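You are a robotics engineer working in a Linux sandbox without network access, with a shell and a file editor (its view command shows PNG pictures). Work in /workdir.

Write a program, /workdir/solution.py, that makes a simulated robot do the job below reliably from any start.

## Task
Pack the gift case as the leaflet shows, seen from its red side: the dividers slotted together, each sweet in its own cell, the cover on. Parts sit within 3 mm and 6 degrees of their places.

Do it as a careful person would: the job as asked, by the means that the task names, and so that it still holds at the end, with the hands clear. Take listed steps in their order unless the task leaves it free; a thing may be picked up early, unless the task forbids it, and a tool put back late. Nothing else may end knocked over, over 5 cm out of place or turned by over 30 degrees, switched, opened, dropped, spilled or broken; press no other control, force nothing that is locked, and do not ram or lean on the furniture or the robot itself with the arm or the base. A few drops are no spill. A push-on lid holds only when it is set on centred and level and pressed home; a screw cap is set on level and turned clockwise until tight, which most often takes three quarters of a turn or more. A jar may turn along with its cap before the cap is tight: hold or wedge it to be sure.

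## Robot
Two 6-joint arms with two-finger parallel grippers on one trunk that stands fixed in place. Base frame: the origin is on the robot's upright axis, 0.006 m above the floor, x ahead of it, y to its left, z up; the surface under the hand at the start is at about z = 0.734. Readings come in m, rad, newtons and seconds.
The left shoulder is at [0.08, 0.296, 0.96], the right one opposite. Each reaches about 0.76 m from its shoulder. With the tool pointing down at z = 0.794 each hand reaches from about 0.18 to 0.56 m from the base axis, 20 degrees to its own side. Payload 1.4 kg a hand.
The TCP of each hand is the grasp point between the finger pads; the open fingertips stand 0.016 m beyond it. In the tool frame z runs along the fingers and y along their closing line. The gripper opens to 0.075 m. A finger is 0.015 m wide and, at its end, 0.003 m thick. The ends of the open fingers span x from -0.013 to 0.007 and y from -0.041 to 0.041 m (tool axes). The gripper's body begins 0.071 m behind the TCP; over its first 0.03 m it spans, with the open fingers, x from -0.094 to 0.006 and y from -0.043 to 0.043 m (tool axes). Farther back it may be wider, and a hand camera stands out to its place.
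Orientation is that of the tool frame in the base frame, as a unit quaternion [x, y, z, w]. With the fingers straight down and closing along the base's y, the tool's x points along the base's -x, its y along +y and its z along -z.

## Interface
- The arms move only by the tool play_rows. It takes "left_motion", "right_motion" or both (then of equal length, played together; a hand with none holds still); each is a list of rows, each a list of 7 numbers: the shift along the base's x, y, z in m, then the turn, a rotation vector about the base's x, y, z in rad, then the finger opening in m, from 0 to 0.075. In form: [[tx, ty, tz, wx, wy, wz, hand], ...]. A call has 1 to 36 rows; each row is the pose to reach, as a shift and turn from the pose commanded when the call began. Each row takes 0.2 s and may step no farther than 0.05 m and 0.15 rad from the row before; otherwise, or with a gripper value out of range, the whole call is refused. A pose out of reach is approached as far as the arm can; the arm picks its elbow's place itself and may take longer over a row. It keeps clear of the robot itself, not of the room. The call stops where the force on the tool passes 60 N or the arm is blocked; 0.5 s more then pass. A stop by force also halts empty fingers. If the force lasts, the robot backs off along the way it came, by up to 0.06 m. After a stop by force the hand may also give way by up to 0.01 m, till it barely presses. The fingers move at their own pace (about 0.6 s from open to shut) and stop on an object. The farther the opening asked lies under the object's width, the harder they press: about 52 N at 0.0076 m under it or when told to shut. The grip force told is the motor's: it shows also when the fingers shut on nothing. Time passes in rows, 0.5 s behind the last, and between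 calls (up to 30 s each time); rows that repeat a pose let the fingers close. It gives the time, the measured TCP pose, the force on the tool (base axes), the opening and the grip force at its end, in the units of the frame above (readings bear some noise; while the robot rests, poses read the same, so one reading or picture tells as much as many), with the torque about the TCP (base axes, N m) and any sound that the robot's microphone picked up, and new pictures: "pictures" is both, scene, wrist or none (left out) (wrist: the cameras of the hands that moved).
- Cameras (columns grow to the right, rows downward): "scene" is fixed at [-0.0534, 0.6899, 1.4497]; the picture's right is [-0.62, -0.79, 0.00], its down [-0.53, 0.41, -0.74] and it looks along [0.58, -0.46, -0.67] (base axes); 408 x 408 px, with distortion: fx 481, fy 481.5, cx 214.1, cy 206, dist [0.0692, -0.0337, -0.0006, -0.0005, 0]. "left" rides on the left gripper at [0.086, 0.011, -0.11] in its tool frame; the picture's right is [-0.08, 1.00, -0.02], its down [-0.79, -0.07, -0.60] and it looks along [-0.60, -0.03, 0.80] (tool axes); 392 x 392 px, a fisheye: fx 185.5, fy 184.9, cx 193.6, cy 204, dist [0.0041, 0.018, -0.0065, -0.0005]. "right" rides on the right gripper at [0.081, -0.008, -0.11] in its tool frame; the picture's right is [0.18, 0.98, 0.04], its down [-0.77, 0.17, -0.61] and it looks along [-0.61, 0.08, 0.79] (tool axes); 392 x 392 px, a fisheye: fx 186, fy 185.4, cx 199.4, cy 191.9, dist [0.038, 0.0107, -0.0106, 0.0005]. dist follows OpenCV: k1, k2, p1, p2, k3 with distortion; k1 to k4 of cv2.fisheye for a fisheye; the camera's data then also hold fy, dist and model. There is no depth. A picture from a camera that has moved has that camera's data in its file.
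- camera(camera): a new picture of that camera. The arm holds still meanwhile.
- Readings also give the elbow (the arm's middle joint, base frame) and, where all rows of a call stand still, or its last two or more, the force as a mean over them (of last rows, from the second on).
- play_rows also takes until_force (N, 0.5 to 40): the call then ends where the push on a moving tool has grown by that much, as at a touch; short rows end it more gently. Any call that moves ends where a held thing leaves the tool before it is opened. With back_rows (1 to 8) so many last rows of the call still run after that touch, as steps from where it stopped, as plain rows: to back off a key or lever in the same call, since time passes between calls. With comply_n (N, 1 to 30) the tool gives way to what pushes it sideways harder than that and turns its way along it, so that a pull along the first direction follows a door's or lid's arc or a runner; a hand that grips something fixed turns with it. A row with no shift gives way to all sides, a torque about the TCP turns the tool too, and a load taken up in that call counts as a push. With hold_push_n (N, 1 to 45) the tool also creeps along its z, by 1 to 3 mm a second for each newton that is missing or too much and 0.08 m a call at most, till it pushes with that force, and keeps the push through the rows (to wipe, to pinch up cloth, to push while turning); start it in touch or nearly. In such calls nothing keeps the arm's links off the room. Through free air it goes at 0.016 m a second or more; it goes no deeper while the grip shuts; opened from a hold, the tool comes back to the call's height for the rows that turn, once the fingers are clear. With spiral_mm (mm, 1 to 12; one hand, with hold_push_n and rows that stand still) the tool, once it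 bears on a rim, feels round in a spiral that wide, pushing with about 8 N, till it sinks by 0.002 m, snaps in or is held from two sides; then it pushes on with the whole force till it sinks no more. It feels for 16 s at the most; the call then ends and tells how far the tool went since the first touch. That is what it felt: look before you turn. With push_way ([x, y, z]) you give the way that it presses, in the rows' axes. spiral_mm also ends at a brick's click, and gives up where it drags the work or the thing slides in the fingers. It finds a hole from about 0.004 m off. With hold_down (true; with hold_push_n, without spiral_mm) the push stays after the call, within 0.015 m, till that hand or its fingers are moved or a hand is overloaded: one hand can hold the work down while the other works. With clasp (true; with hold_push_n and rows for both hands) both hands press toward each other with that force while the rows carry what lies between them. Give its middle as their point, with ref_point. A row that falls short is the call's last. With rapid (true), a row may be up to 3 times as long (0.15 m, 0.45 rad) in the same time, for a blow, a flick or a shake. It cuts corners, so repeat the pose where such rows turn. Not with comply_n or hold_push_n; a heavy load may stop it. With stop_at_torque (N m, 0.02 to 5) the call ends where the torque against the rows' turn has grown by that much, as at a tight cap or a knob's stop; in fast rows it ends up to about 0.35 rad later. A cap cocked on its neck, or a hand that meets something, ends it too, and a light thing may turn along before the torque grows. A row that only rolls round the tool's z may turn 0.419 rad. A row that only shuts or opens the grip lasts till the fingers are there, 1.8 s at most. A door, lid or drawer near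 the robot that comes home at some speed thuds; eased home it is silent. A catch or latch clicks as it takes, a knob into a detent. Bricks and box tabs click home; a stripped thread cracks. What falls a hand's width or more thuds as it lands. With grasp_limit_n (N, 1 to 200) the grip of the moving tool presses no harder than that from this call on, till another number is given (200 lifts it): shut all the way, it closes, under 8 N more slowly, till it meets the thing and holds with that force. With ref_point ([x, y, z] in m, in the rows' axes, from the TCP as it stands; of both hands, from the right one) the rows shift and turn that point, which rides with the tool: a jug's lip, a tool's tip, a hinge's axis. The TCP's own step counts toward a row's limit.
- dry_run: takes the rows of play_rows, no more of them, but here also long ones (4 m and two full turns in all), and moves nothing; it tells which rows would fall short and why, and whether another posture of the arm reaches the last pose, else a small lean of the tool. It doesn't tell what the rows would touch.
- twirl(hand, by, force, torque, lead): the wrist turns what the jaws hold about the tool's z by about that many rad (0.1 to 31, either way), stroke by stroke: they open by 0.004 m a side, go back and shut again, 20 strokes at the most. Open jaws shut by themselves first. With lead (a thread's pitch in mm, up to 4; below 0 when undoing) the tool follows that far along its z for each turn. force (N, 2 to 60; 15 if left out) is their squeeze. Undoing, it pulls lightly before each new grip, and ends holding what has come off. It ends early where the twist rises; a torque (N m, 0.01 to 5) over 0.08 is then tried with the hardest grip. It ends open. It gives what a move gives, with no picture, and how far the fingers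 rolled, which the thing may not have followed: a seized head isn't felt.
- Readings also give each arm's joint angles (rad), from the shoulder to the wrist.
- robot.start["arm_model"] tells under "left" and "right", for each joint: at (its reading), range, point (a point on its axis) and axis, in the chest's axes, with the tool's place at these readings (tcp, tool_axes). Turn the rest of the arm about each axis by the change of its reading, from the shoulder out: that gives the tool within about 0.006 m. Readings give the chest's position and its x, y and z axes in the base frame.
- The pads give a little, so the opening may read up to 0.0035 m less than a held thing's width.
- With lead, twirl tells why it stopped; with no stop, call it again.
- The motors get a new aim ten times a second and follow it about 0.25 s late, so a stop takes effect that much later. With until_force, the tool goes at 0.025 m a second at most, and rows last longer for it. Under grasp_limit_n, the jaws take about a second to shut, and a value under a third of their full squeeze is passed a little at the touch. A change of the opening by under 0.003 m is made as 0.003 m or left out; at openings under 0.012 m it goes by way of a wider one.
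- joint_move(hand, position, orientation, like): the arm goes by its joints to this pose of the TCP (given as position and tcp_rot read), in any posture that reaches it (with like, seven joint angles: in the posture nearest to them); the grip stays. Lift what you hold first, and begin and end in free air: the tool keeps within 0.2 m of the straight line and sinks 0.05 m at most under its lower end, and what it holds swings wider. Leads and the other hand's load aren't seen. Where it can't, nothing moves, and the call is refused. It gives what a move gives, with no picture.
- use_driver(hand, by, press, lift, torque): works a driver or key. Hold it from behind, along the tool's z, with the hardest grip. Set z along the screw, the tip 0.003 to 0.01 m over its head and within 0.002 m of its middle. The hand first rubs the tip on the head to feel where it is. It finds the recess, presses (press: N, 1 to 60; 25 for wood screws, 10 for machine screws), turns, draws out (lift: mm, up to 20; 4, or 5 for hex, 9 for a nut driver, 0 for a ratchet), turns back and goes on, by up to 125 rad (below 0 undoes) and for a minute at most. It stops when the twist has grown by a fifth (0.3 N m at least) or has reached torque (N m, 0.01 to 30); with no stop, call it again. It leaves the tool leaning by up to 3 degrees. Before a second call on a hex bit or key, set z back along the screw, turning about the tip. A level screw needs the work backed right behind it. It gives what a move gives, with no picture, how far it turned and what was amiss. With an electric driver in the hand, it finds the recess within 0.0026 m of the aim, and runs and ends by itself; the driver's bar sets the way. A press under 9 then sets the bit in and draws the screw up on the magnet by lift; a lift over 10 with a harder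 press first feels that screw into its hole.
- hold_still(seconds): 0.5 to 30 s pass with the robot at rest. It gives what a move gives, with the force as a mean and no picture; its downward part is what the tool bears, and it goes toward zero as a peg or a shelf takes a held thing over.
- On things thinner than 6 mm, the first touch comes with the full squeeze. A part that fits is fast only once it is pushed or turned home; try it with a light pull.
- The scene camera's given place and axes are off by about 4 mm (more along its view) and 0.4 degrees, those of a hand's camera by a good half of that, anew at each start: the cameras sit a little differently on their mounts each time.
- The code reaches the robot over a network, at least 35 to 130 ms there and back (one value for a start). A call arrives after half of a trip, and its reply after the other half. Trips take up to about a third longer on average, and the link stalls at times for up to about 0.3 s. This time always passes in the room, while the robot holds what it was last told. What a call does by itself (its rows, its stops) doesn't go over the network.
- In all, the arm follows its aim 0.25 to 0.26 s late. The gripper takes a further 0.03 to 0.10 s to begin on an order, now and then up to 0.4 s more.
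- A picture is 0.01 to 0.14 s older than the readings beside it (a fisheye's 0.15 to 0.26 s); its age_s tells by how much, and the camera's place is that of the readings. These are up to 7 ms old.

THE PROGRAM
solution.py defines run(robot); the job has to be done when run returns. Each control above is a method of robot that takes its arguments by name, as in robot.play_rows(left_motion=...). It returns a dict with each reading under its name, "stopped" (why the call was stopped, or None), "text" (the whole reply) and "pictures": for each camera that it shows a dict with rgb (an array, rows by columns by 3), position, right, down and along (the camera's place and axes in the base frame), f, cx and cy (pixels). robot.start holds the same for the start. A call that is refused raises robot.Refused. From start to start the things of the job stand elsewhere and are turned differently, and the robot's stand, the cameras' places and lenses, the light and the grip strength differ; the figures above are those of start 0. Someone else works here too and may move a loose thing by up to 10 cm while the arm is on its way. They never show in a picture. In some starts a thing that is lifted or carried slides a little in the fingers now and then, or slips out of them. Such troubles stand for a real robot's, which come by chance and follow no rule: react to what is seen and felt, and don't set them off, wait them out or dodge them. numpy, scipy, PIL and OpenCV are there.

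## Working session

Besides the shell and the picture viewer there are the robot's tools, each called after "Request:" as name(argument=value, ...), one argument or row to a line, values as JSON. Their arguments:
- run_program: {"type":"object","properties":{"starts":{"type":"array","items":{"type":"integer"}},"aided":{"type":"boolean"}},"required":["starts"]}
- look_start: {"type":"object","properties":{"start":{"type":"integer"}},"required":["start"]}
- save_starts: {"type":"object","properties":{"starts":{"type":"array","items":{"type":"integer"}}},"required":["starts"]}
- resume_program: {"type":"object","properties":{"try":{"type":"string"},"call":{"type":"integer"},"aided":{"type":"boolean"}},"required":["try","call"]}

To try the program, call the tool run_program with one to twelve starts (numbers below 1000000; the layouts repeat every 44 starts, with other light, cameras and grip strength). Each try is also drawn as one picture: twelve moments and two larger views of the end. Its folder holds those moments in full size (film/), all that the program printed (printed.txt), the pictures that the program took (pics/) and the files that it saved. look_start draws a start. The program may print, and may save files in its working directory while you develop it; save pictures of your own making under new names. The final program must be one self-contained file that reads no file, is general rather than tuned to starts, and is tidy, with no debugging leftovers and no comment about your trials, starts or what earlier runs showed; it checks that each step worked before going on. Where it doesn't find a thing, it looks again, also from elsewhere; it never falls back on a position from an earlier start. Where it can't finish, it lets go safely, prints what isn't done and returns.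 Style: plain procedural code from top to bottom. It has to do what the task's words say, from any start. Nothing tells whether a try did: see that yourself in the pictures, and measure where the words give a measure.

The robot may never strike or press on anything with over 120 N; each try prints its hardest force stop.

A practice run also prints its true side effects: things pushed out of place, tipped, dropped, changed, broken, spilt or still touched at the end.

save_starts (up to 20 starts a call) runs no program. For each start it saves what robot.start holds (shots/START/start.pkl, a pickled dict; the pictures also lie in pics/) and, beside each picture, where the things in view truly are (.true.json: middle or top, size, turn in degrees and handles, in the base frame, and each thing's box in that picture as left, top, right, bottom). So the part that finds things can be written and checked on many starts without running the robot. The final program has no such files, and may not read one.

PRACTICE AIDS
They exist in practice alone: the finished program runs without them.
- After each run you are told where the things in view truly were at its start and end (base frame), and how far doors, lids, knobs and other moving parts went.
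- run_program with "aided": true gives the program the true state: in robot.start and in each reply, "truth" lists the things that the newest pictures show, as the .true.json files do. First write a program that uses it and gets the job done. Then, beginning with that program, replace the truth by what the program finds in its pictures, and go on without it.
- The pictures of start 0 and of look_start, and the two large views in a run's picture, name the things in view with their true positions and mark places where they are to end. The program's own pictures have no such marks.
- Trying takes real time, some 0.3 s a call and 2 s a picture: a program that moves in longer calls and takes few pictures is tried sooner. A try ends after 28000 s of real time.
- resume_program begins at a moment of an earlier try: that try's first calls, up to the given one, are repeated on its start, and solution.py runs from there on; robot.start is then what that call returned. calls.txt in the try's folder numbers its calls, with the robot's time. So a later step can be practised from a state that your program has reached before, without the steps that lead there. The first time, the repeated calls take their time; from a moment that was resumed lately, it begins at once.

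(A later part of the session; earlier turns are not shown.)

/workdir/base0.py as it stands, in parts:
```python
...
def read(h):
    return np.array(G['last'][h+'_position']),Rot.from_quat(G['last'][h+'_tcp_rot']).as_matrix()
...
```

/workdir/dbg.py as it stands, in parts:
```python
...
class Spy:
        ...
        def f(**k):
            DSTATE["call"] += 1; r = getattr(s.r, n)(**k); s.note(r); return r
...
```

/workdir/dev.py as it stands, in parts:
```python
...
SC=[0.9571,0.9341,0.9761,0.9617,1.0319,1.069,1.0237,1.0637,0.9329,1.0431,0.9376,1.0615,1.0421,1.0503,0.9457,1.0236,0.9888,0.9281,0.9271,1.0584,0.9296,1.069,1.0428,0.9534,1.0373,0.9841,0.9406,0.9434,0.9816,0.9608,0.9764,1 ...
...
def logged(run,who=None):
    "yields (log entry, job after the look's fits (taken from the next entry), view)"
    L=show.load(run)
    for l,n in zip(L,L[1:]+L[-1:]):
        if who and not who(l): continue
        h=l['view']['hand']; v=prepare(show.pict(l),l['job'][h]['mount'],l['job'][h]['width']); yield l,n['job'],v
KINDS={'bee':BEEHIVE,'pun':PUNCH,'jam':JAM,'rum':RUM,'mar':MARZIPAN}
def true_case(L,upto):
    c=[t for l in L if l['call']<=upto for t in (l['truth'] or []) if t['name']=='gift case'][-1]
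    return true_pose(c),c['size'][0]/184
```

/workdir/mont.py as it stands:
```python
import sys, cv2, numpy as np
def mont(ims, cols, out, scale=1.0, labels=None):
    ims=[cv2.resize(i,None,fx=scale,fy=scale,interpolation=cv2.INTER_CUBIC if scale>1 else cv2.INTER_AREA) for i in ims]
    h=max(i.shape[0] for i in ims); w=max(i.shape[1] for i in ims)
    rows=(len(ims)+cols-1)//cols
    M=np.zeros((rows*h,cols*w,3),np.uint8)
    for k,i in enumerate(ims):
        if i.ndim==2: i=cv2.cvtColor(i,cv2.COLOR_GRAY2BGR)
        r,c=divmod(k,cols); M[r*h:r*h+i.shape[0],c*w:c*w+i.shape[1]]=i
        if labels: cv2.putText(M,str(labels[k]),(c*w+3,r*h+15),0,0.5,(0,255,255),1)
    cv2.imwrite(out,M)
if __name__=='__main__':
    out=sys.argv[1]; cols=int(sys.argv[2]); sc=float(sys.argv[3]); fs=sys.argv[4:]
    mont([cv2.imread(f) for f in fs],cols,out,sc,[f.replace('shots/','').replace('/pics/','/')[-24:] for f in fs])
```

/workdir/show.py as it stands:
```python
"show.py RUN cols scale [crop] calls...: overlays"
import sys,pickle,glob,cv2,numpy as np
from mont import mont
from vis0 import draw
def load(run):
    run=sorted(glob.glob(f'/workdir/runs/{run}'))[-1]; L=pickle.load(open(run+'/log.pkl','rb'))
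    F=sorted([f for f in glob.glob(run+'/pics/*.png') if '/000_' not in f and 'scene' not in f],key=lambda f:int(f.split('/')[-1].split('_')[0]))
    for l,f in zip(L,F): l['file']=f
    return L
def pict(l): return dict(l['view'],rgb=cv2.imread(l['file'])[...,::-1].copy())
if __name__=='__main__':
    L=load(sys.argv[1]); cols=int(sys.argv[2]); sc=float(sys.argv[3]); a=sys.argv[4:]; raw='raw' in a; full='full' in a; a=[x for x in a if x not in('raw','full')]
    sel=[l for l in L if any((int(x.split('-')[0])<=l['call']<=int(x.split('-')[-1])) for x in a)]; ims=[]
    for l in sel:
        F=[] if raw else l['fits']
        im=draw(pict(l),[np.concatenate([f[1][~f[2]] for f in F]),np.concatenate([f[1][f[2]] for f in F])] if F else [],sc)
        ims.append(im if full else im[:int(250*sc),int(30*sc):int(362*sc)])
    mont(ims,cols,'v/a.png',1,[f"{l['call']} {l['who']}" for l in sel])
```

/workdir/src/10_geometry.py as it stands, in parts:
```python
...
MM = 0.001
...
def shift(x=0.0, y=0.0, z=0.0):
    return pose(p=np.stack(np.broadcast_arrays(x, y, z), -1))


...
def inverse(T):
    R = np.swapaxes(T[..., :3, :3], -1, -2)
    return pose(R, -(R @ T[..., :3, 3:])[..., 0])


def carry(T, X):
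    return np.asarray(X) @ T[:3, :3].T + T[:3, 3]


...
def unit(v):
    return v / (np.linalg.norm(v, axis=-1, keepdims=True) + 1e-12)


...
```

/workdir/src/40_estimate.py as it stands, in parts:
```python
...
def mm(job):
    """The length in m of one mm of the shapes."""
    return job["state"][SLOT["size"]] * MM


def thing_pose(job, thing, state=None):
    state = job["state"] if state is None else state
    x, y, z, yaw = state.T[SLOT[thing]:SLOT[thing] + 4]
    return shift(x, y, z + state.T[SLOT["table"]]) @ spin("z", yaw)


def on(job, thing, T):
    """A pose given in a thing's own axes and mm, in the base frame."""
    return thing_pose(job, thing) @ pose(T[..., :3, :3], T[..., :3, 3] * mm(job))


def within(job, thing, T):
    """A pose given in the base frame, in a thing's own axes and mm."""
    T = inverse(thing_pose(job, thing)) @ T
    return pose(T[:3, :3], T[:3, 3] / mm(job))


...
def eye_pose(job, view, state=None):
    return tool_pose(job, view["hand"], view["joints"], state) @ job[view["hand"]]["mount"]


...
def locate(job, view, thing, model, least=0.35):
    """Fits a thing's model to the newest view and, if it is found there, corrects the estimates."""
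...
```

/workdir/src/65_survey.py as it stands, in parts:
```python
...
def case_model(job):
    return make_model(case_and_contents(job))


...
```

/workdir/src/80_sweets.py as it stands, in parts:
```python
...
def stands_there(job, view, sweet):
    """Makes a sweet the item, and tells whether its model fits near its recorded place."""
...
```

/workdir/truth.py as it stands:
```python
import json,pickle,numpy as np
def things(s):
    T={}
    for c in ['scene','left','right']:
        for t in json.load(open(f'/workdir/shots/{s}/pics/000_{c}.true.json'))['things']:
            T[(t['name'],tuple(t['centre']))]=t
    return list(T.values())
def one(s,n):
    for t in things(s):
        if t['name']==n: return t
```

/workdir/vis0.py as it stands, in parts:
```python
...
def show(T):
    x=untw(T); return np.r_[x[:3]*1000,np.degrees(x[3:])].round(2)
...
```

```bash
cd /workdir && cat dev.py | head -60; cat t18.py; cat src/20_models.py
```

```text
import glob,pickle,sys,time
for f in sorted(glob.glob('/workdir/src/[0-9]*.py')): exec(compile(open(f).read(),f,'exec'))
from mont import mont
from vis0 import draw
import truth as TR
def DEBUG(job,*a):
    if isinstance(a[0],str): print(*a)
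np.set_printoptions(precision=3,suppress=True,linewidth=200)
def rd(r,h): return pose(Rotation.from_quat(r[h+'_tcp_rot']).as_matrix(),r[h+'_position'])
def six(T):
    x=to_six(T); return np.r_[x[:3]*1000,np.degrees(x[3:])].round(2)
SC=[0.9571,0.9341,0.9761,0.9617,1.0319,1.069,1.0237,1.0637,0.9329,1.0431,0.9376,1.0615,1.0421,1.0503,0.9457,1.0236,0.9888,0.9281,0.9271,1.0584,0.9296,1.069,1.0428,0.9534,1.0373,0.9841,0.9406,0.9434,0.9816,0.9608,0.9764,1.0319,0.9728,1.032,1.0468,0.9279,0.969,1.0434,1.056,0.9691,1.0299,0.9483,1.0616,0.9457]
def true_pose(t): return shift(t['centre'][0],t['centre'][1],t['foot_top_z'][0])@spin('z',(t['yaw']+90)*DEG)
def overlay(view,fit,sc=2):
    if 'edges' not in fit: return draw(view,[],sc)
    e=fit['edges']; uv=project(view,carry(fit['pose'],e['points'])); return draw(view,[uv[fit['near']<=0.2],uv[fit['near']>0.2]],sc)
def point_jac(builder,g,size,spacing=4.0):
    "model and d points / d g (by nearest neighbour on a small change)"
    from scipy.spatial import cKDTree
    m=make_model(builder(g),spacing,AROUND); J=[]
    for k in range(len(g)):
        h=np.array(g,float); h[k]+=0.03
        P=make_model(builder(h),spacing,AROUND)['points']; d,i=cKDTree(P).query(m['points'])
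        J.append(np.where(d[:,None]<1e-4,(P[i]-m['points'])/0.03,0))
    return m,np.stack(J,-1),cKDTree(m['points'])
def bundle(builder,g,sig,views,reaches=(4,3,2,2,2),spacing=4.0,st=leeway(0.01,0.1)):
    "views: list of [view,T,size(,T0)]"
    g=np.array(g,float); g0=g.copy(); n=len(g)
    for reach in reaches:
        cache={}; H=np.diag(1/np.array(sig,float)**2); b=H@(g-g0); allm=[]
        for V in views:
            v,T,size=V[:3]; T0=V[3] if len(V)>3 else T
            if size not in cache: cache[size]=point_jac(builder,g,size,spacing)
            m,JG,tree=cache[size]
            e=visible_edges(v,m,T); e=chosen(e,e['alone']); J=edge_slopes(v,e,T); place,merit=edge_candidates(v,e,T,reach,2); pr=to_six(inverse(T)@T0)
            x=settle(np.zeros((1,6)),J,place,merit,st,pr,[reach*0.4]*5)[0][0]; V[1]=T@from_six(x)
            miss=(J@x)[:,None]-place; near=merit*np.exp(-0.5*(miss/(reach*0.4))**2); k=near.argmax(1); i=np.arange(len(k)); miss=miss[i,k]; w=near[i,k]/(near[i,k]+0.3)*0.1/(reach*0.2)**2
            J=np.c_[np.einsum('ni,nig->ng',J[:,:3],JG[tree.query(e['points'])[1]]),J]
            A=J.T@(J*w[:,None]); c=J.T@(w*miss); K=A[:n,n:]@np.linalg.inv(A[n:,n:]+st)
            H+=A[:n,:n]-K@A[n:,:n]; b+=c[:n]-K@(c[n:]+st@(x-pr)); allm.append(miss[near[i,k]>0.1])
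        g-=1.2*np.linalg.solve(H,b)
    print(g.round(2),np.median(abs(np.concatenate(allm))).round(3),"sd",np.sqrt(np.diag(np.linalg.inv(H))).round(2))
    return g
def load_views(run,h=None):
    S,LOG=pickle.load(open(f'/workdir/runs/{run}/log.pkl','rb')); out=[]
    for l in LOG:
        if l[1]=='scene' or (h and l[1]!=h): continue
        p=l[2]['pictures'][l[1]]; M=inverse(rd(l[3],l[1]))@camera_pose(p)
        v=prepare(p,M,l[3][l[1]+'_grip_width']); v.update(M=M,C=camera_pose(p),hand=l[1],log=l); out.append(v)
    return out
def rectify(v,T,o,a,b,w,h,px):
    "plane o + a*u + b*v in model axes, mm"
    uu,vv=np.meshgrid(np.arange(-w*px,w*px+1)/px,np.arange(-h*px,h*px+1)/px)
    X=(np.array(o)+uu[...,None]*a+vv[...,None]*np.array(b))*MM
    return np.ascontiguousarray(sample(v['rgb'],project(v,carry(T,X)),cv2.INTER_CUBIC)[...,::-1])
import show
def logged(run,who=None):
    "yields (log entry, job after the look's fits (taken from the next entry), view)"
    L=show.load(run)
    for l,n in zip(L,L[1:]+L[-1:]):
# replay all sweet fits of logged runs with the present code; error vs truth in case axes
exec(open('dev.py').read())
import copy,collections
F={}
def DEBUG(job,*a):
    if len(a)==4 and isinstance(a[1],dict): F[a[3]]=a[1]
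R=collections.defaultdict(list)
for run in sys.argv[1:]:
    L=show.load(run); s=SC[int(run.split('start')[1])%44]*MM
    for l,_,v in logged(run,lambda l:l['who']=='watch_sweet' or {'case','item'}<={f[0] for f in l['fits']}):
        O={f[0]:f for f in l['fits']}; W,_=true_case(L,l['call']); h=v['hand']; k='held' if 'held' in O else 'item'
        if k not in O or 'case' not in O or len(O[k][2])>150: continue
        old=(inverse(O['case'][3])@O[k][3])[:3,3]/MM
        t=min([t for t in l['truth'] if t['name'][:3] in KINDS],key=lambda t:np.linalg.norm(carry(inverse(W),t['centre'])/s-old)); n=t['name'][:3]
        tr=carry(inverse(W),[*t['centre'][:2],t['foot_top_z'][0]])/s; row=[]
        for occl in (0,1):
            job=copy.deepcopy(l['job']); job['packed']={0,1,2,3}; p=on(job,'case',shift(*old))[:3,3]
            sw=min([x for x in job['sweets'] if x['kind']==KINDS[n]],key=lambda x:np.linalg.norm(x['point']-p))
            M=lambda T: sweet_model(job,sw,T) if occl else make_model(sweet_solids(KINDS[n]),3,CLUTTER)
            if k=='held':
                held=job[h]['mount']@pose(O['held'][4][:3,:3],O['held'][4][:3,3]*mm(job)/MM)
                f=fit_held(job,v,M(tool_pose(job,h)@held),held,leeway(np.array([1,0.4,1.5])*MM,np.array([0.2,0.2,0.01])*DEG)); held=f['pose'] if f['share']>0.5 else held
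                job[h]["load"] = [carry(held, lathe([(SWEET_RADIUS, 0), (SWEET_RADIUS, SWEET_HEIGHT)], 8) * mm(job))]
                locate(job, past_load(job, v), "case", case_model(job)); est=within(job,'case',tool_pose(job,h)@held)[:3,3]
            else:
                locate(job,v,'case',case_model(job))
                if l['who']!='still_there': suppose(job,'item',[*p[:2],CASE_FLOOR*mm(job),0],[3*MM,3*MM,0,0])
                locate(job,v,'item',M(thing_pose(job,'item'))); est=within(job,'case',thing_pose(job,'item'))[:3,3]
            r=unit((within(job,'case',eye_pose(job,v))[:3,3]-est)[:2]); e=est-tr
            row+=[-e[:2]@r,e[:2]@[r[1],-r[0]],e[2],F[k]['share']]
        R[(l['who'],'low' if k=='held' and tr[2]<20 else '',n)].append(row)
np.set_printoptions(precision=2)
for n in sorted(R): a=np.array(R[n]); print(*n,len(a),'mean',a.mean(0),'sd',a.std(0),'min',a[:,[3,7]].min(0))
# ---------------------------------------------------------------- shapes of the parts (mm, at size 1)

TABLE, WOOD, LINING, RED, GREEN, GOLD, RACK, FINGER, ANYTHING, OTHER = range(10)
BEEHIVE, PUNCH, JAM, RUM, MARZIPAN, BISCUIT, SEAL, BAND, CUP, CLUTTER = range(10, 20)

# Looks of each material against the table (see looks_of): on level faces, on upright faces, and how much they vary.
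MATERIALS = np.array([[[0.04, -0.06, -0.3], [0.04, -0.06, -0.3], [0.08, 0.14, 0.9]],
                      [[0.18, -0.28, 0.05], [0.26, -0.5, -0.65], [0.1, 0.22, 0.3]],
                      [[0.05, -0.08, 0.0], [0.05, -0.08, 0.0], [0.07, 0.11, 0.3]],
                      [[1.0, -0.2, -0.9], [1.1, -0.3, -1.4], [0.45, 0.35, 0.3]],
                      [[-0.6, -0.28, -0.7], [-0.6, -0.45, -1.5], [0.4, 0.35, 0.3]],
                      [[0.2, -1.0, -0.1], [0.3, -1.5, -1.1], [0.15, 0.6, 0.3]],
                      [[0.27, -0.4, -0.2], [0.35, -0.6, -0.9], [0.16, 0.35, 0.3]],
                      [[0.0, 0.0, -1.0], [0.0, 0.0, -1.0], [0.3, 0.3, 0.3]],
                      [[0.08, -0.15, 0.0], [0.08, -0.15, 0.0], [0.22, 0.3, 0.7]],
                      [[0.0, 0.0, 0.0], [0.0, 0.0, 0.0], [9, 9, 9]],
                      [[0.37, -0.85, -0.4], [0.37, -0.85, -0.4], [0.27, 1.0, 0.35]],
                      [[0.53, 0.27, 0.1], [0.53, 0.27, 0.1], [0.42, 0.5, 0.45]],
                      [[1.6, 0.3, -0.95], [1.6, 0.3, -0.95], [0.6, 0.5, 0.35]],
                      [[0.37, -0.4, -1.3], [0.37, -0.4, -1.3], [0.32, 0.75, 0.3]],
                      [[-0.22, -0.55, -0.1], [-0.22, -0.55, -0.1], [0.25, 0.7, 0.45]],
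                      [[0.08, -0.12, 0.3], [0.08, -0.12, 0.3], [0.2, 0.2, 0.3]],
                      [[0.17, -1.2, -0.65], [0.17, -1.2, -0.65], [0.1, 0.6, 0.3]],
                      [[0.13, -0.6, -0.2], [0.13, -0.6, -0.2], [0.12, 0.5, 0.5]],
                      [[0.2, -0.3, -0.5], [0.2, -0.3, -0.5], [1.1, 1.1, 1.1]],
                      [[0.0, -0.3, -0.5], [0.0, -0.3, -0.5], [1.1, 1.1, 1.1]]])

CASE_INNER, CASE_OUTER, CASE_FLOOR, CASE_STEP, CASE_TOP = 82.9, 92.0, 5.8, 18.3, 27.1
CELL = 56.2
DIVIDER_LENGTH = {GREEN: 169.5, GOLD: 164.0, OTHER: 176.0}
DIVIDER_HEIGHT, DIVIDER_THICKNESS, NOTCH = 20.2, 3.0, 4.0
DIVIDER_SEATS = [(GREEN, shift(CELL / 2, 0, CASE_FLOOR) @ spin("z", np.pi / 2)),
                 (GREEN, shift(-CELL / 2, 0, CASE_FLOOR) @ spin("z", np.pi / 2)),
                 (GOLD, shift(0, CELL / 2, CASE_FLOOR)), (GOLD, shift(0, -CELL / 2, CASE_FLOOR))]
TRAY_FLOOR, SWEET_RADIUS, SWEET_HEIGHT = 4.0, 17.9, 30.0
COVER_PLATE, COVER_TOP, KNOB, COVER_SEAT = 27.3, 47.3, 13.0, 19.2
RACK_SIZE, RACK_SLOTS, RACK_SEAT = (112.5, 201.0, 12.0), (-45.2, -15.1, 15.1, 45.2), 6.0
FINGERTIP = 16 * MM


def box(x, y, z):
    return np.array([[a, b, c] for a in x for b in y for c in z], float)


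def lathe(profile, sides=16):
    """Corners of the round solid with this profile of radii and heights."""
    angles = np.arange(sides) * 2 * np.pi / sides
    return np.array([[r * np.cos(a), r * np.sin(a), z] for r, z in profile for a in angles])


def make_model(solids, spacing=4.0, around=TABLE):
    """Bounding planes and edge points of convex solids, each given as its corners and its material."""
    planes, points, tangents = [], [], []
    for corners, material in solids:
        sides = np.unique(ConvexHull(corners).equations.round(5), axis=0)
        planes.append(sides * [1, 1, 1, MM])
        touches = (np.abs(corners @ sides[:, :3].T + sides[:, 3]) < 0.01).astype(int)
        for i, j in zip(*np.nonzero(np.triu(touches @ touches.T >= 2, 1))):
            edge = corners[j] - corners[i]
            count = int(np.linalg.norm(edge) / spacing) + 1 if material not in (ANYTHING, OTHER, CLUTTER) else 0
            points.append(corners[i] + (np.arange(count)[:, None] + 0.5) / max(count, 1) * edge)
            tangents.append(np.tile(unit(edge), (count, 1)))
    most = max(map(len, planes))
    points, first = np.unique(np.concatenate(points).round(3), axis=0, return_index=True)
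    return {"planes": np.array([np.resize(p, (most, 4)) for p in planes]),
            "materials": np.array([material for _, material in solids]), "around": around,
            "points": points * MM, "tangents": np.concatenate(tangents)[first]}


def placed(solids, T):
    """The solids moved by a pose whose shift is in mm."""
    return [(carry(T, corners), material) for corners, material in solids]


def mitred_walls(profile, materials):
    wall = np.array([[-r, s * r, z] for r, z in profile for s in (1, -1)], float)
    return [(carry(spin("z", k * np.pi / 2), wall), material) for k, material in enumerate(materials)]


def case_solids():
    """The case and the corner blocks that hold it: the origin is on the table, x points away from the red side."""
    rim = [(CASE_INNER, 3), (CASE_INNER, CASE_TOP), (86.6, CASE_TOP), (88, 25.1), (88, 3)]
    step = [(r, z) for r in (88, CASE_OUTER) for z in (CASE_FLOOR, CASE_STEP)]
    foot = [(r, z) for r in (88, CASE_OUTER) for z in (0, CASE_FLOOR)]
    solids = mitred_walls(rim, [WOOD] * 4) + mitred_walls(step, [RED] + [WOOD] * 3) + mitred_walls(foot, [WOOD] * 4)
    solids.append((box((-CASE_INNER, CASE_INNER), (-CASE_INNER, CASE_INNER), (0, CASE_FLOOR)), LINING))
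    block = [(box((64, 106), (92, 106), (0, 10)), OTHER), (box((92, 106), (64, 106), (0, 10)), OTHER)]
    return solids + [solid for k in range(4) for solid in placed(block, spin("z", k * np.pi / 2))]


def divider_solids(material):
    """A divider along x, its origin in the middle of its lower edge; green is notched above, gold below."""
    end, half, thick = DIVIDER_LENGTH[material] / 2, DIVIDER_HEIGHT / 2, (-DIVIDER_THICKNESS / 2, DIVIDER_THICKNESS / 2)
    whole, notched = ((0, half), (half, 2 * half)) if material == GREEN else ((half, 2 * half), (0, half))
    near, far = (CELL - NOTCH) / 2, (CELL + NOTCH) / 2
    pieces = [box(x, thick, notched) for x in ((-end, -far), (-near, near), (far, end))]
    return [(corners, material) for corners in pieces + [box((-end, end), thick, whole)]]


def slot_pose(slot):
    return shift(RACK_SLOTS[slot], 0, RACK_SEAT) @ spin("z", np.pi / 2)


def rack_solids():
    x, y, z = RACK_SIZE
    return [(box((-x / 2, x / 2), (-y / 2, y / 2), (0, z)), RACK)]


def sweet_solids(kind):
    """The part of a sweet that tells its kind, and its cup or base."""
    arc = np.radians([-25, 0, 20, 40, 60, 80])
    parts = {BEEHIVE: [([(17.8, 0), (17.5, 5), (15.6, 12), (11.8, 20), (7, 26), (3.5, 29.1)], BEEHIVE)],
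             PUNCH: [([(15.6, 10), (15.6, 22), (14.1, 23.5)], PUNCH), ([(14.8, 0), (16.8, 10.7)], CUP)],
             JAM: [([(9.15, 15), (9.15, 21.5)], JAM), ([(17.05, 10.2), (17.05, 13)], JAM),
                   ([(16.2, 0), (17, 3), (17, 18.45), (15.95, 21.45)], CUP)],
             RUM: [(zip(13.6 * np.cos(arc), 14.8 + 14.3 * np.sin(arc)), RUM), ([(15, 0), (17.05, 13.8)], CUP)],
             MARZIPAN: [(zip(16.3 * np.cos(arc), 13.65 + 15.4 * np.sin(arc)), MARZIPAN), ([(15, 0), (17.9, 10.5)], CUP)]}[kind]
    return [(lathe(profile), material) for profile, material in parts]


def cover_solids():
    """All that shows of the clear cover is the gold seal on its knob, and from outside the gold band round its top."""
    band = [(r, z) for r in (91.5, 92.1) for z in (COVER_PLATE - 6, COVER_PLATE + 0.05)]
    body, seal = box((-91.5, 91.5), (-91.5, 91.5), (0, COVER_PLATE)), lathe([(KNOB, COVER_TOP - 0.5), (KNOB, COVER_TOP)], 24)
    return mitred_walls(band, [BAND] * 4) + [(body, ANYTHING), (seal, SEAL)]


def fingertip_solids(opening):
    """The ends of both fingers in tool axes; the opening is in mm."""
    tip = np.r_[box((6, -4.4), (0, 2.65), [15]), box((6, -30), (0, 7.5), [-12])] + [0, opening / 2, 0]
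    return [(tip * [1, s, 1], FINGER) for s in (1, -1)] + [(box((-40, 7), (-50, 50), (-14, -11.5)), OTHER)]


def hand_solids(opening):
    """Corners of the fingers and the gripper's body in tool axes (m)."""
    tip = [[6, 0, 16], [6, 3, 16], [-7, 0, 16], [-7, 3, 16]]
    waist = [[6, 1.5, -15], [6, 8, -15], [-36, 1.5, -15], [-36, 8, -15]]
    root = [[6, 4, -69], [6, 24, -49], [6, 24, -69], [-60, 3, -39], [-60, 18, -39], [-60, 4, -69], [-60, 24, -69]]
    finger = [np.array(tip + waist), np.array(waist + root), box((-95, -60), (4, 24), (-69, -48))]
    solids = [(part * MM + [0, opening / 2, 0]) * [1, s, 1] for part in finger for s in (1, -1)]
    return solids + [box((-95, 6), (-50, 50), (-90, -63)) * MM, box((-75, -14), (-33, 33), (-190, -90)) * MM]
```

```bash
cd /workdir && cat > t32.py <<'EOF'
exec(open('dev.py').read())
import collections
R=collections.defaultdict(list)
for run in sorted(sum([glob.glob('runs/'+p+'*') for p in sys.argv[1:]],[])):
    run=run[5:]; L=show.load(run); s=SC[int(run.split('start')[1])%44]*MM
    for l in L:
        O={f[0]:f for f in l['fits']}; k='held' if 'held' in O else 'item'
        if k not in O or 'case' not in O or len(O[k][2])>150 or l['who'] not in('look_at','watch_sweet','look_again'): continue
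        if k=='held' and l['who']!='watch_sweet': continue
        W,_=true_case(L,l['call']); old=(inverse(O['case'][3])@O[k][3])[:3,3]/MM
        c=[t for t in l['truth'] if t['name'][:3] in KINDS]
        if not c: continue
        t=min(c,key=lambda t:np.linalg.norm(carry(inverse(W),t['centre'])/s-old)); n=t['name'][:3]
        tr=carry(inverse(W),[*t['centre'][:2],t['foot_top_z'][0]])/s; e=old-tr
        if np.linalg.norm(e)>8 or tr[2]>20: continue
        eye=inverse(O['case'][3])[:3,3]/MM-old; r=unit(eye[:2])
        R[(l['who'],n)].append([-e[:2]@r,e[:2]@[r[1],-r[0]],*e,np.hypot(*eye[:2])/eye[2]])
np.set_printoptions(precision=2)
for n in sorted(R):
    a=np.array(R[n]); print(*n,len(a),'mean',a.mean(0),'sd',a.std(0),'slope',np.polyfit(a[:,5],a[:,0],1))
EOF
python3 t32.py 036 042
```

```text
look_again bee 34 mean [ 0.   -0.22  0.1  -0.36  1.48  1.38] sd [1.6  0.6  1.31 1.06 1.26 0.71] slope [ 1.4  -1.93]
look_again jam 54 mean [-1.07  0.01 -0.79  0.39  1.26  1.31] sd [1.58 0.67 1.24 1.33 1.49 0.67] slope [ 0.03 -1.11]
look_again mar 12 mean [-0.22 -0.12 -0.29  0.16  1.48  1.23] sd [1.16 0.23 0.79 0.86 1.36 0.27] slope [ 1.86 -2.51]
look_again pun 28 mean [-0.79 -0.56 -0.31 -1.12  1.29  1.56] sd [1.98 0.46 1.46 1.27 1.02 0.6 ] slope [ 1.51 -3.15]
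look_again rum 51 mean [-0.11 -0.07 -0.22 -0.07  0.19  1.12] sd [2.11 0.8  1.67 1.51 1.32 0.26] slope [-3.4   3.68]
look_at bee 75 mean [ 0.47 -0.14  0.42 -0.06  0.97  0.64] sd [1.3  0.68 1.14 0.96 1.71 0.29] slope [ 0.85 -0.07]
look_at jam 84 mean [-0.77 -0.11 -0.74 -0.1   1.96  0.62] sd [1.18 0.61 1.03 0.87 1.98 0.27] slope [-0.25 -0.62]
look_at mar 35 mean [-0.31 -0.15 -0.31 -0.01  1.91  0.63] sd [0.86 0.41 0.81 0.53 1.56 0.17] slope [-1.12  0.39]
look_at pun 71 mean [ 0.24 -0.17  0.23 -0.2   0.61  0.74] sd [1.66 0.49 1.48 0.89 1.9  0.23] slope [-0.79  0.82]
look_at rum 84 mean [ 0.77 -0.15  0.67 -0.39 -0.51  0.55] sd [1.16 0.7  1.03 0.89 1.28 0.16] slope [0.53 0.48]
watch_sweet bee 47 mean [ 0.02 -0.22  0.02 -0.06  1.26  2.06] sd [1.85 0.52 1.47 1.25 0.95 0.99] slope [ 0.68 -1.39]
watch_sweet jam 51 mean [-1.82 -0.26 -1.52  0.41  1.88  1.73] sd [1.61 1.03 1.16 1.78 1.25 0.88] slope [ 0.17 -2.11]
watch_sweet mar 21 mean [ 0.67 -0.24  0.46 -0.33  0.51  1.8 ] sd [1.4  0.77 1.3  1.02 0.86 0.64] slope [-0.23  1.08]
watch_sweet pun 41 mean [ 0.25 -0.31  0.2  -0.44  0.64  2.36] sd [1.54 0.55 1.23 1.04 1.35 0.89] slope [ 0.34 -0.56]
watch_sweet rum 53 mean [-1.49 -0.09 -1.12  0.62  1.76  1.49] sd [1.94 0.8  1.53 1.63 1.64 0.39] slope [-1.11  0.16]
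```

```bash
cd /workdir && sed -n 60,80p dev.py; nproc; cat > t33.py <<'EOF'
# replay in-cell checks with the present models
exec(open('dev.py').read())
import copy,collections,multiprocessing,re
def DEBUG(job,*a): pass
def one(run):
    out=[]; L=show.load(run); s=SC[int(run.split('start')[1])%44]*MM
    calls={int(m[1]) for m in re.finditer(r"\[(\d+)\] result \(.*?\] (\S+) \(",open(f'runs/{run}/dbg.txt').read()) if float(m[2])<10}
    for l,_,v in logged(run,lambda l:l['call'] in calls):
        O={f[0]:f for f in l['fits']}; W,_=true_case(L,l['call'])
        if 'item' not in O or 'case' not in O: continue
        old=(inverse(O['case'][3])@O['item'][3])[:3,3]/MM
        t=min([t for t in l['truth'] if t['name'][:3] in KINDS],key=lambda t:np.linalg.norm(carry(inverse(W),t['centre'])/s-old)); n=t['name'][:3]
        tr=carry(inverse(W),[*t['centre'][:2],t['foot_top_z'][0]])/s
        job=copy.deepcopy(l['job']); p=on(job,'case',shift(*old))[:3,3]
        sw=min([x for x in job['sweets'] if x['kind']==KINDS[n]],key=lambda x:np.linalg.norm(x['point']-p))
        locate(job,v,'case',case_model(job))
        if not stands_there(job,v,sw): continue
        est=within(job,'case',thing_pose(job,'item'))[:3,3]; eye=within(job,'case',eye_pose(job,v))[:3,3]-est; r=unit(eye[:2]); e=est-tr
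        out.append((n,[-e[:2]@r,e[:2]@[r[1],-r[0]],e[0],e[1],np.hypot(*eye[:2])/eye[2],tr[0],tr[1],tr[2],mm(job)/s],run,l['call']))
    return out
runs=[r[5:] for r in sorted(sum([glob.glob('runs/'+p+'*') for p in sys.argv[1:]],[]))]
cv2.setNumThreads(1)
A=sum(multiprocessing.Pool(4).map(one,runs),[])
np.set_printoptions(precision=2)
for n in sorted({a[0] for a in A}):
    a=np.array([x[1] for x in A if x[0]==n]); X=np.c_[np.ones(len(a)),a[:,4]-0.6,a[:,5]/56,a[:,6]/56]
    print(n,len(a),'mean',a[:,[0,1,2,3,4,7]].mean(0),'sd',a[:,:4].std(0),'radial~1,tan,x,y',np.linalg.lstsq(X,a[:,0],rcond=None)[0])
print([(x[0],x[2],x[3],np.round(x[1][:2],1).tolist()) for x in A if np.hypot(*x[1][:2])>2.2])
print({r:round(np.mean([x[1][8] for x in A if x[2]==r]),4) for r in runs if any(x[2]==r for x in A)})
EOF
time OMP_NUM_THREADS=1 python3 t33.py 036 042
```

```text
    for l,n in zip(L,L[1:]+L[-1:]):
        if who and not who(l): continue
        h=l['view']['hand']; v=prepare(show.pict(l),l['job'][h]['mount'],l['job'][h]['width']); yield l,n['job'],v
KINDS={'bee':BEEHIVE,'pun':PUNCH,'jam':JAM,'rum':RUM,'mar':MARZIPAN}
def true_case(L,upto):
    c=[t for l in L if l['call']<=upto for t in (l['truth'] or []) if t['name']=='gift case'][-1]
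    return true_pose(c),c['size'][0]/184
2
bee 75 mean [ 0.75 -0.19  0.66 -0.17  0.65  5.28] sd [0.62 0.66 0.59 0.77] radial~1,tan,x,y [ 0.68  0.79 -2.72  2.71]
jam 82 mean [ 0.06 -0.1  -0.05 -0.12  0.62  5.33] sd [0.58 0.57 0.55 0.6 ] radial~1,tan,x,y [ 0.1  -0.13 -9.04 -8.82]
mar 35 mean [ 0.67 -0.11  0.53 -0.26  0.63  5.26] sd [0.64 0.36 0.54 0.59] radial~1,tan,x,y [ 0.6   0.48 -5.33  7.34]
pun 72 mean [ 0.37 -0.23  0.37 -0.17  0.74  5.26] sd [0.64 0.49 0.66 0.49] radial~1,tan,x,y [ 4.4   0.27 -4.17  3.97]
rum 84 mean [ 0.09 -0.15  0.07 -0.23  0.55  5.24] sd [1.01 0.65 0.85 0.83] radial~1,tan,x,y [-7.24 -0.3  -7.34  7.22]
[('rum', '036_start0', 1104, [2.7, -1.3]), ('rum', '036_start2', 1102, [1.7, -1.9]), ('rum', '036_start2', 1139, [2.9, -1.7]), ('bee', '036_start9', 541, [1.6, -1.8]), ('pun', '036_start9', 586, [2.5, -0.7]), ('rum', '042_start2', 603, [4.2, 0.1]), ('rum', '042_start2', 727, [3.7, -0.1])]
{'036_start0': np.float64(1.0041), '036_start2': np.float64(0.9962), '036_start20': np.float64(0.9916), '036_start25': np.float64(0.9964), '036_start34': np.float64(0.9966), '036_start36': np.float64(0.9959), '036_start7': np.float64(0.9944), '036_start9': np.float64(0.9988), '042_start0': np.float64(0.9998), '042_start18': np.float64(0.9908), '042_start2': np.float64(0.9958), '042_start34': np.float64(0.9967), '042_start37': np.float64(0.9967), '042_start40': np.float64(0.999), '042_start42': np.float64(0.9916)}
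real	1m4.718s
user	1m59.974s
sys	0m7.489s
```

```bash
cd /workdir && cat crop.py; python3 crop.py 4 40 4 042_start2:603,727 036_start2:1102,1139 036_start0:1104 036_start9:541,586 >/dev/null; cat src/30_edges.py
```

```text
"crop.py cols half scale run:call,call ... : raw and overlay crops round the item/held fit"
import sys,cv2,numpy as np,show
from mont import mont
from vis0 import draw
cols,half,sc=map(int,sys.argv[1:4]); ims=[];names=[]
for a in sys.argv[4:]:
    run,calls=a.split(':'); L={l['call']:l for l in show.load(run)}
    for c in map(int,calls.split(',')):
        l=L[c]; f=[f for f in l['fits'] if f[0] in('item','held')][0]; u,v=(f[1].mean(0)).astype(int); u=np.clip(u,half,392-half); v=np.clip(v,half,392-half)
        for pts in ([],[f[1][~f[2]],f[1][f[2]]]):
            ims.append(draw(show.pict(l),pts,sc)[(v-half)*sc:(v+half)*sc,(u-half)*sc:(u+half)*sc]); names.append(f'{run[-2:]}:{c}')
mont(ims,cols,'v/a.png',1,names)
# ---------------------------------------------------------------- fitting shapes to the edges in a picture

def prepare(picture, mount=None, opening=0.075):
    """Adds hue, brightness and a mask of the pixels that neither the lens rim nor the hand takes up."""
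    view = dict(picture, image=picture["rgb"].astype(np.float32))
    height, width = view["image"].shape[:2]
    hidden = np.zeros((height, width), np.uint8)
    hidden[[0, -1]] = hidden[:, [0, -1]] = 1
    if mount is not None:
        v, u = np.mgrid[:height, :width]
        hidden[np.hypot(u - view["cx"], v - view["cy"]) > LENS_RIM * view["f"]] = 1
        for corners in hand_solids(opening):
            paint(hidden, view, carry(inverse(mount), corners))
    view["free"] = (cv2.dilate(hidden, cv2.getStructuringElement(cv2.MORPH_ELLIPSE, (7, 7))) == 0).astype(np.float32)
    looks = looks_of(cv2.GaussianBlur(view["image"], (0, 0), 0.7))
    plain = looks[(view["free"] > 0) & (looks[..., 2] > 3.7) & (looks[..., 2] < 5.45) & (np.abs(looks[..., :2]).max(2) < 0.45)]
    grey = np.median(plain, 0) if len(plain) else np.array([0, 0, 4.8])
    for reach in (0.12, 0.07, 0.05):
        near = plain[np.linalg.norm((plain - grey)[:, :2], axis=1) < reach]
        grey = np.median(near, 0) if len(near) else grey
    view["looks"], view["grey"] = (looks - grey).astype(np.float32), grey
    return view


def looks_of(colour):
    """Colours as log(red / green), log(blue / green) and log brightness."""
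    return np.log(np.maximum(colour, 0) + 8) @ np.array([[1, 0, 1 / 3], [-1, -1, 1 / 3], [0, 1, 1 / 3]], np.float32)


LENS_RIM = 1.14


def paint(mask, view, corners):
    """Fills the outline of a convex solid, given by its corners in the camera's axes."""
    share = np.linspace(0, 0.5, 4)[:, None, None, None]
    points = (corners[:, None] * (1 - share) + corners[None] * share).reshape(-1, 3)
    outline = cv2.convexHull(project(view, points).astype(np.float32))
    cv2.fillConvexPoly(mask, outline.round().astype(np.int32), 1)


def cast(model, origin, directions):
    """For each ray: how far along it the model is hit, and on what (twice the material, plus 1 if upright)."""
    planes = model["planes"]
    depth = -(planes[..., :3] @ origin + planes[..., 3])
    slope = (directions @ planes[..., :3].reshape(-1, 3).T).reshape(len(directions), *depth.shape) + 1e-15
    t = depth / slope
    entering = np.where(slope < 0, t, -np.inf)
    enter, leave = entering.max(2), np.where(slope > 0, t, np.inf).min(2)
    enter = np.where((enter < leave) & (enter > 0), enter, np.inf)
    ray, which = np.arange(len(directions)), enter.argmin(1)
    hit = np.isfinite(enter[ray, which])
    upright = planes[which, entering[ray, which].argmax(1), 2] < 0.5
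    return enter[ray, which], np.where(hit, 2 * model["materials"][which] + upright, 2 * model["around"])


def visible_edges(view, model, T, apart=1.5):
    """The edge points of a model, at pose T in the camera's axes, that show, with the looks of their two sides."""
    eye = inverse(T)[:3, 3]
    X, tangents = model["points"], model["tangents"]
    keep = sample(view["free"], project(view, carry(T, X))) > 0.99
    keep[keep] = cast(model, eye, X[keep] - eye)[0] > 0.9995
    X, tangents = X[keep], tangents[keep]
    sight = X - eye
    pixel = unit(np.cross(sight, tangents)) * np.linalg.norm(sight, axis=1, keepdims=True) / view["f"]
    faces = np.array([cast(model, eye, sight + k * pixel)[1] for k in (-apart, -0.05, 0.05, apart)])
    same = (np.diff(MATERIALS[np.divmod(faces, 2)], axis=0) == 0).all(2)
    uv = project(view, carry(T, X))
    along = unit(project(view, carry(T, X + 0.1 * MM * tangents)) - uv)
    normal = along[:, ::-1] * [-1, 1]
    normal *= np.sign(((project(view, carry(T, X + pixel)) - uv) * normal).sum(1, keepdims=True))
    thin = (faces[1:3] // 2 == BAND).any(0) & (faces[[0, 3]] // 2 != BAND).all(0)
    edges = {"points": X, "normal": normal, "thin": thin, "alone": thin | same[0] & same[2], "sides": faces[[0, 3]].T}
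    return chosen(edges, ~same[1] & (faces // 2 != OTHER).all(0))


def chosen(edges, keep):
    return {key: value[keep] for key, value in edges.items()}


def profiles(image, uv, normal, offsets):
    along = normal[:, None, ::-1] * [-1, 1]
    line = uv[:, None] + offsets[:, None] * normal[:, None]
    return sum(sample(image, line + k * along, cv2.INTER_CUBIC) for k in (-1.5, -0.5, 0.5, 1.5)) / 4


def edge_candidates(view, edges, T, reach, most):
    """The colour steps (for thin edges, yellow lines) along each normal: their offsets in pixels and how well they suit."""
    uv, normal = project(view, carry(T, edges["points"])), edges["normal"]
    offsets = np.arange(-reach - 2, reach + 2.1, 0.5)
    colour = profiles(view["image"], uv, normal, offsets)
    step = np.linalg.norm(colour[:, 4:-2] - colour[:, 2:-4] + (colour[:, 5:-1] - colour[:, 1:-5]) / 2, axis=2) / 2
    seen, thin = looks_of(colour) - view["grey"], edges["thin"][:, None]
    step = np.where(thin, (seen[:, :-6, 1] + seen[:, 6:, 1]) / 2 - seen[:, 3:-3, 1], step)
    a, b, c = step[:, :-2], step[:, 1:-1], step[:, 2:]
    place = offsets[4:-4] + 0.5 * np.clip(0.5 * (a - c) / np.minimum(a - 2 * b + c, -1e-9), -1, 1)
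    strength = np.where((b >= a) & (b > c) & (b > 0), b, 0) / np.where(thin, 0.04, 2 + 0.07 * colour[:, 4:-4].mean(2))
    before, after = seen[:, 1:-7], seen[:, 7:-1]
    looks, spread = MATERIALS[np.divmod(edges["sides"], 2)], MATERIALS[edges["sides"] // 2, 2]
    change = (looks[:, 1] - looks[:, 0])[:, None]
    weight = change / np.array([0.1, 0.15, 0.3]) ** 2 * (spread.sum(1) < 1.1)[:, None]
    rise = ((after - before) * weight).sum(2) / ((change * weight).sum(2) + 0.5)
    odd = sum((((side - looks[:, None, k]) / spread[:, None, k])[..., :2] ** 2).sum(2)
              for k, side in enumerate((before, after)))
    free = sample(view["free"], uv[:, None] + place[..., None] * normal[:, None])
    merit = strength ** 2 / (1 + strength ** 2) * np.clip((thin | ~weight.any(2)) + rise / 0.5, 0, 1) / (1 + (odd / 6) ** 2) * free
    best = np.argsort(-merit, axis=1)[:, :most]
    return np.take_along_axis(place, best, 1), np.take_along_axis(merit, best, 1)


def edge_slopes(view, edges, T):
    """How far each edge moves along its normal, in pixels, per shift and turn of the model."""
    P = carry(T, edges["points"])
    uv = project(view, P)
    slope = np.stack([((project(view, P + 1e-5 * T[:3, k]) - uv) * edges["normal"]).sum(1) for k in range(3)], 1) / 1e-5
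    return np.c_[slope, np.cross(edges["points"], slope)]


def settle(x, J, place, merit, stiffness, prior, widths):
    """Draws each of many trial motions x toward the edge candidates near it; gives them with their scores."""
    outer = (J[:, :, None] * J[:, None, :]).reshape(len(J), -1)
    place, merit = place.astype(np.float32), merit.astype(np.float32)
    for width in widths:
        miss = place - (x @ J.T).astype(np.float32)[:, :, None]
        near = merit * np.exp(-0.5 * (miss / width) ** 2)
        total = near.sum(2)
        gain = EDGE_WEIGHT / (total + 0.3) / (0.5 * width) ** 2
        information = ((gain * total) @ outer).reshape(len(x), len(prior), len(prior))
        pull = (gain * (near * miss).sum(2)) @ J + (prior - x) @ stiffness
        x = x + np.linalg.solve(information + stiffness, pull[..., None])[..., 0]
    score = 4 * EDGE_WEIGHT * near.max(2).sum(1) - 0.5 * (((x - prior) @ stiffness) * (x - prior)).sum(1)
    return x, score, information, near.max(2)


EDGE_WEIGHT = 0.1


def leeway(shift_by, turn_by, about=(0, 0, 0)):
    """The weight for a pose that may be off by so much shift, and so much turn about the given point."""
    A = np.eye(6)
    A[:3, 3:] = np.cross(np.eye(3), about).T
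    A /= np.r_[np.ones(3) * shift_by, np.ones(3) * turn_by][:, None]
    return A.T @ A


def fit_pose(view, model, expected, stiffness):
    """The model's pose in the camera's axes, how well it is fixed, and the share of its edges that were found."""
    random, T, reach = np.random.default_rng(0), expected, None
    for stage in range(4):
        edges = visible_edges(view, model, T)
        count = len(edges["points"])
        edges = chosen(edges, edges["alone"] if stage == 3 else random.permutation(count)[:200])
        if len(edges["points"]) < 8:
            return {"pose": T, "information": np.zeros((6, 6)), "share": 0.0}
        J, prior = edge_slopes(view, edges, T), to_six(inverse(T) @ expected)
        if stage == 0:
            reach = np.clip(np.ceil(2.5 * np.sqrt((J * np.linalg.solve(stiffness, J.T).T).sum(1).mean())), 6, 36)
        else:
            reach = (0, 10, 7, 2)[stage]
        place, merit = edge_candidates(view, edges, T, reach, 4 if stage < 3 else 2)
        x, hops = np.zeros((1, 6)), ((reach / 2, 4), (4, 3), (2.5,), ())[stage]
        for hop in hops:
            root = np.linalg.cholesky(np.linalg.inv(stiffness + 6 * J.T @ J / len(J) / hop ** 2))
            x = np.r_[x, x[random.integers(len(x), size=60)] + random.normal(size=(60, 6)) @ root.T]
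            x, score, _, _ = settle(x, J, place, merit, stiffness, prior, np.geomspace(max(hop / 2.5, 1), 0.8, 6))
            x = x[np.argsort(-score)[:3]]
        x, _, information, near = settle(x[:1], J, place, merit, stiffness, prior, [0.8] * 3 + [0.6] * 3)
        T = T @ from_six(x[0])
    return {"pose": T, "information": information[0], "share": np.mean(near[0] > 0.2), "edges": edges, "near": near[0]}


def shows_colour(view, model, T):
    """Any clutter may pass for the outline of a sweet, so the colour of its kind has to show within it too."""
    looks = sample(view["looks"], project(view, carry(T, lathe([(5, z) for z in range(12, 25, 2)]) * MM))) * [2, 1, 1]
    hue, brightness = np.split(MATERIALS[model["materials"][0], 0] * [2, 1, 1], [2])
    return (np.percentile(looks[:, :2] @ unit(hue), 85) > min(0.6 * np.linalg.norm(hue), 0.9)
            and np.percentile(looks[:, 2], 25) < brightness[0] + 0.7)


def depth_doubt(model, T):
    """The outline of a sweet is soft, so its apparent size tells little of how far away it is."""
    sight = np.r_[inverse(T)[:3, 3] - model["points"].mean(0), 0, 0, 0] * 0.025 * (model["around"] == CLUTTER)
    return np.outer(sight, sight)
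```

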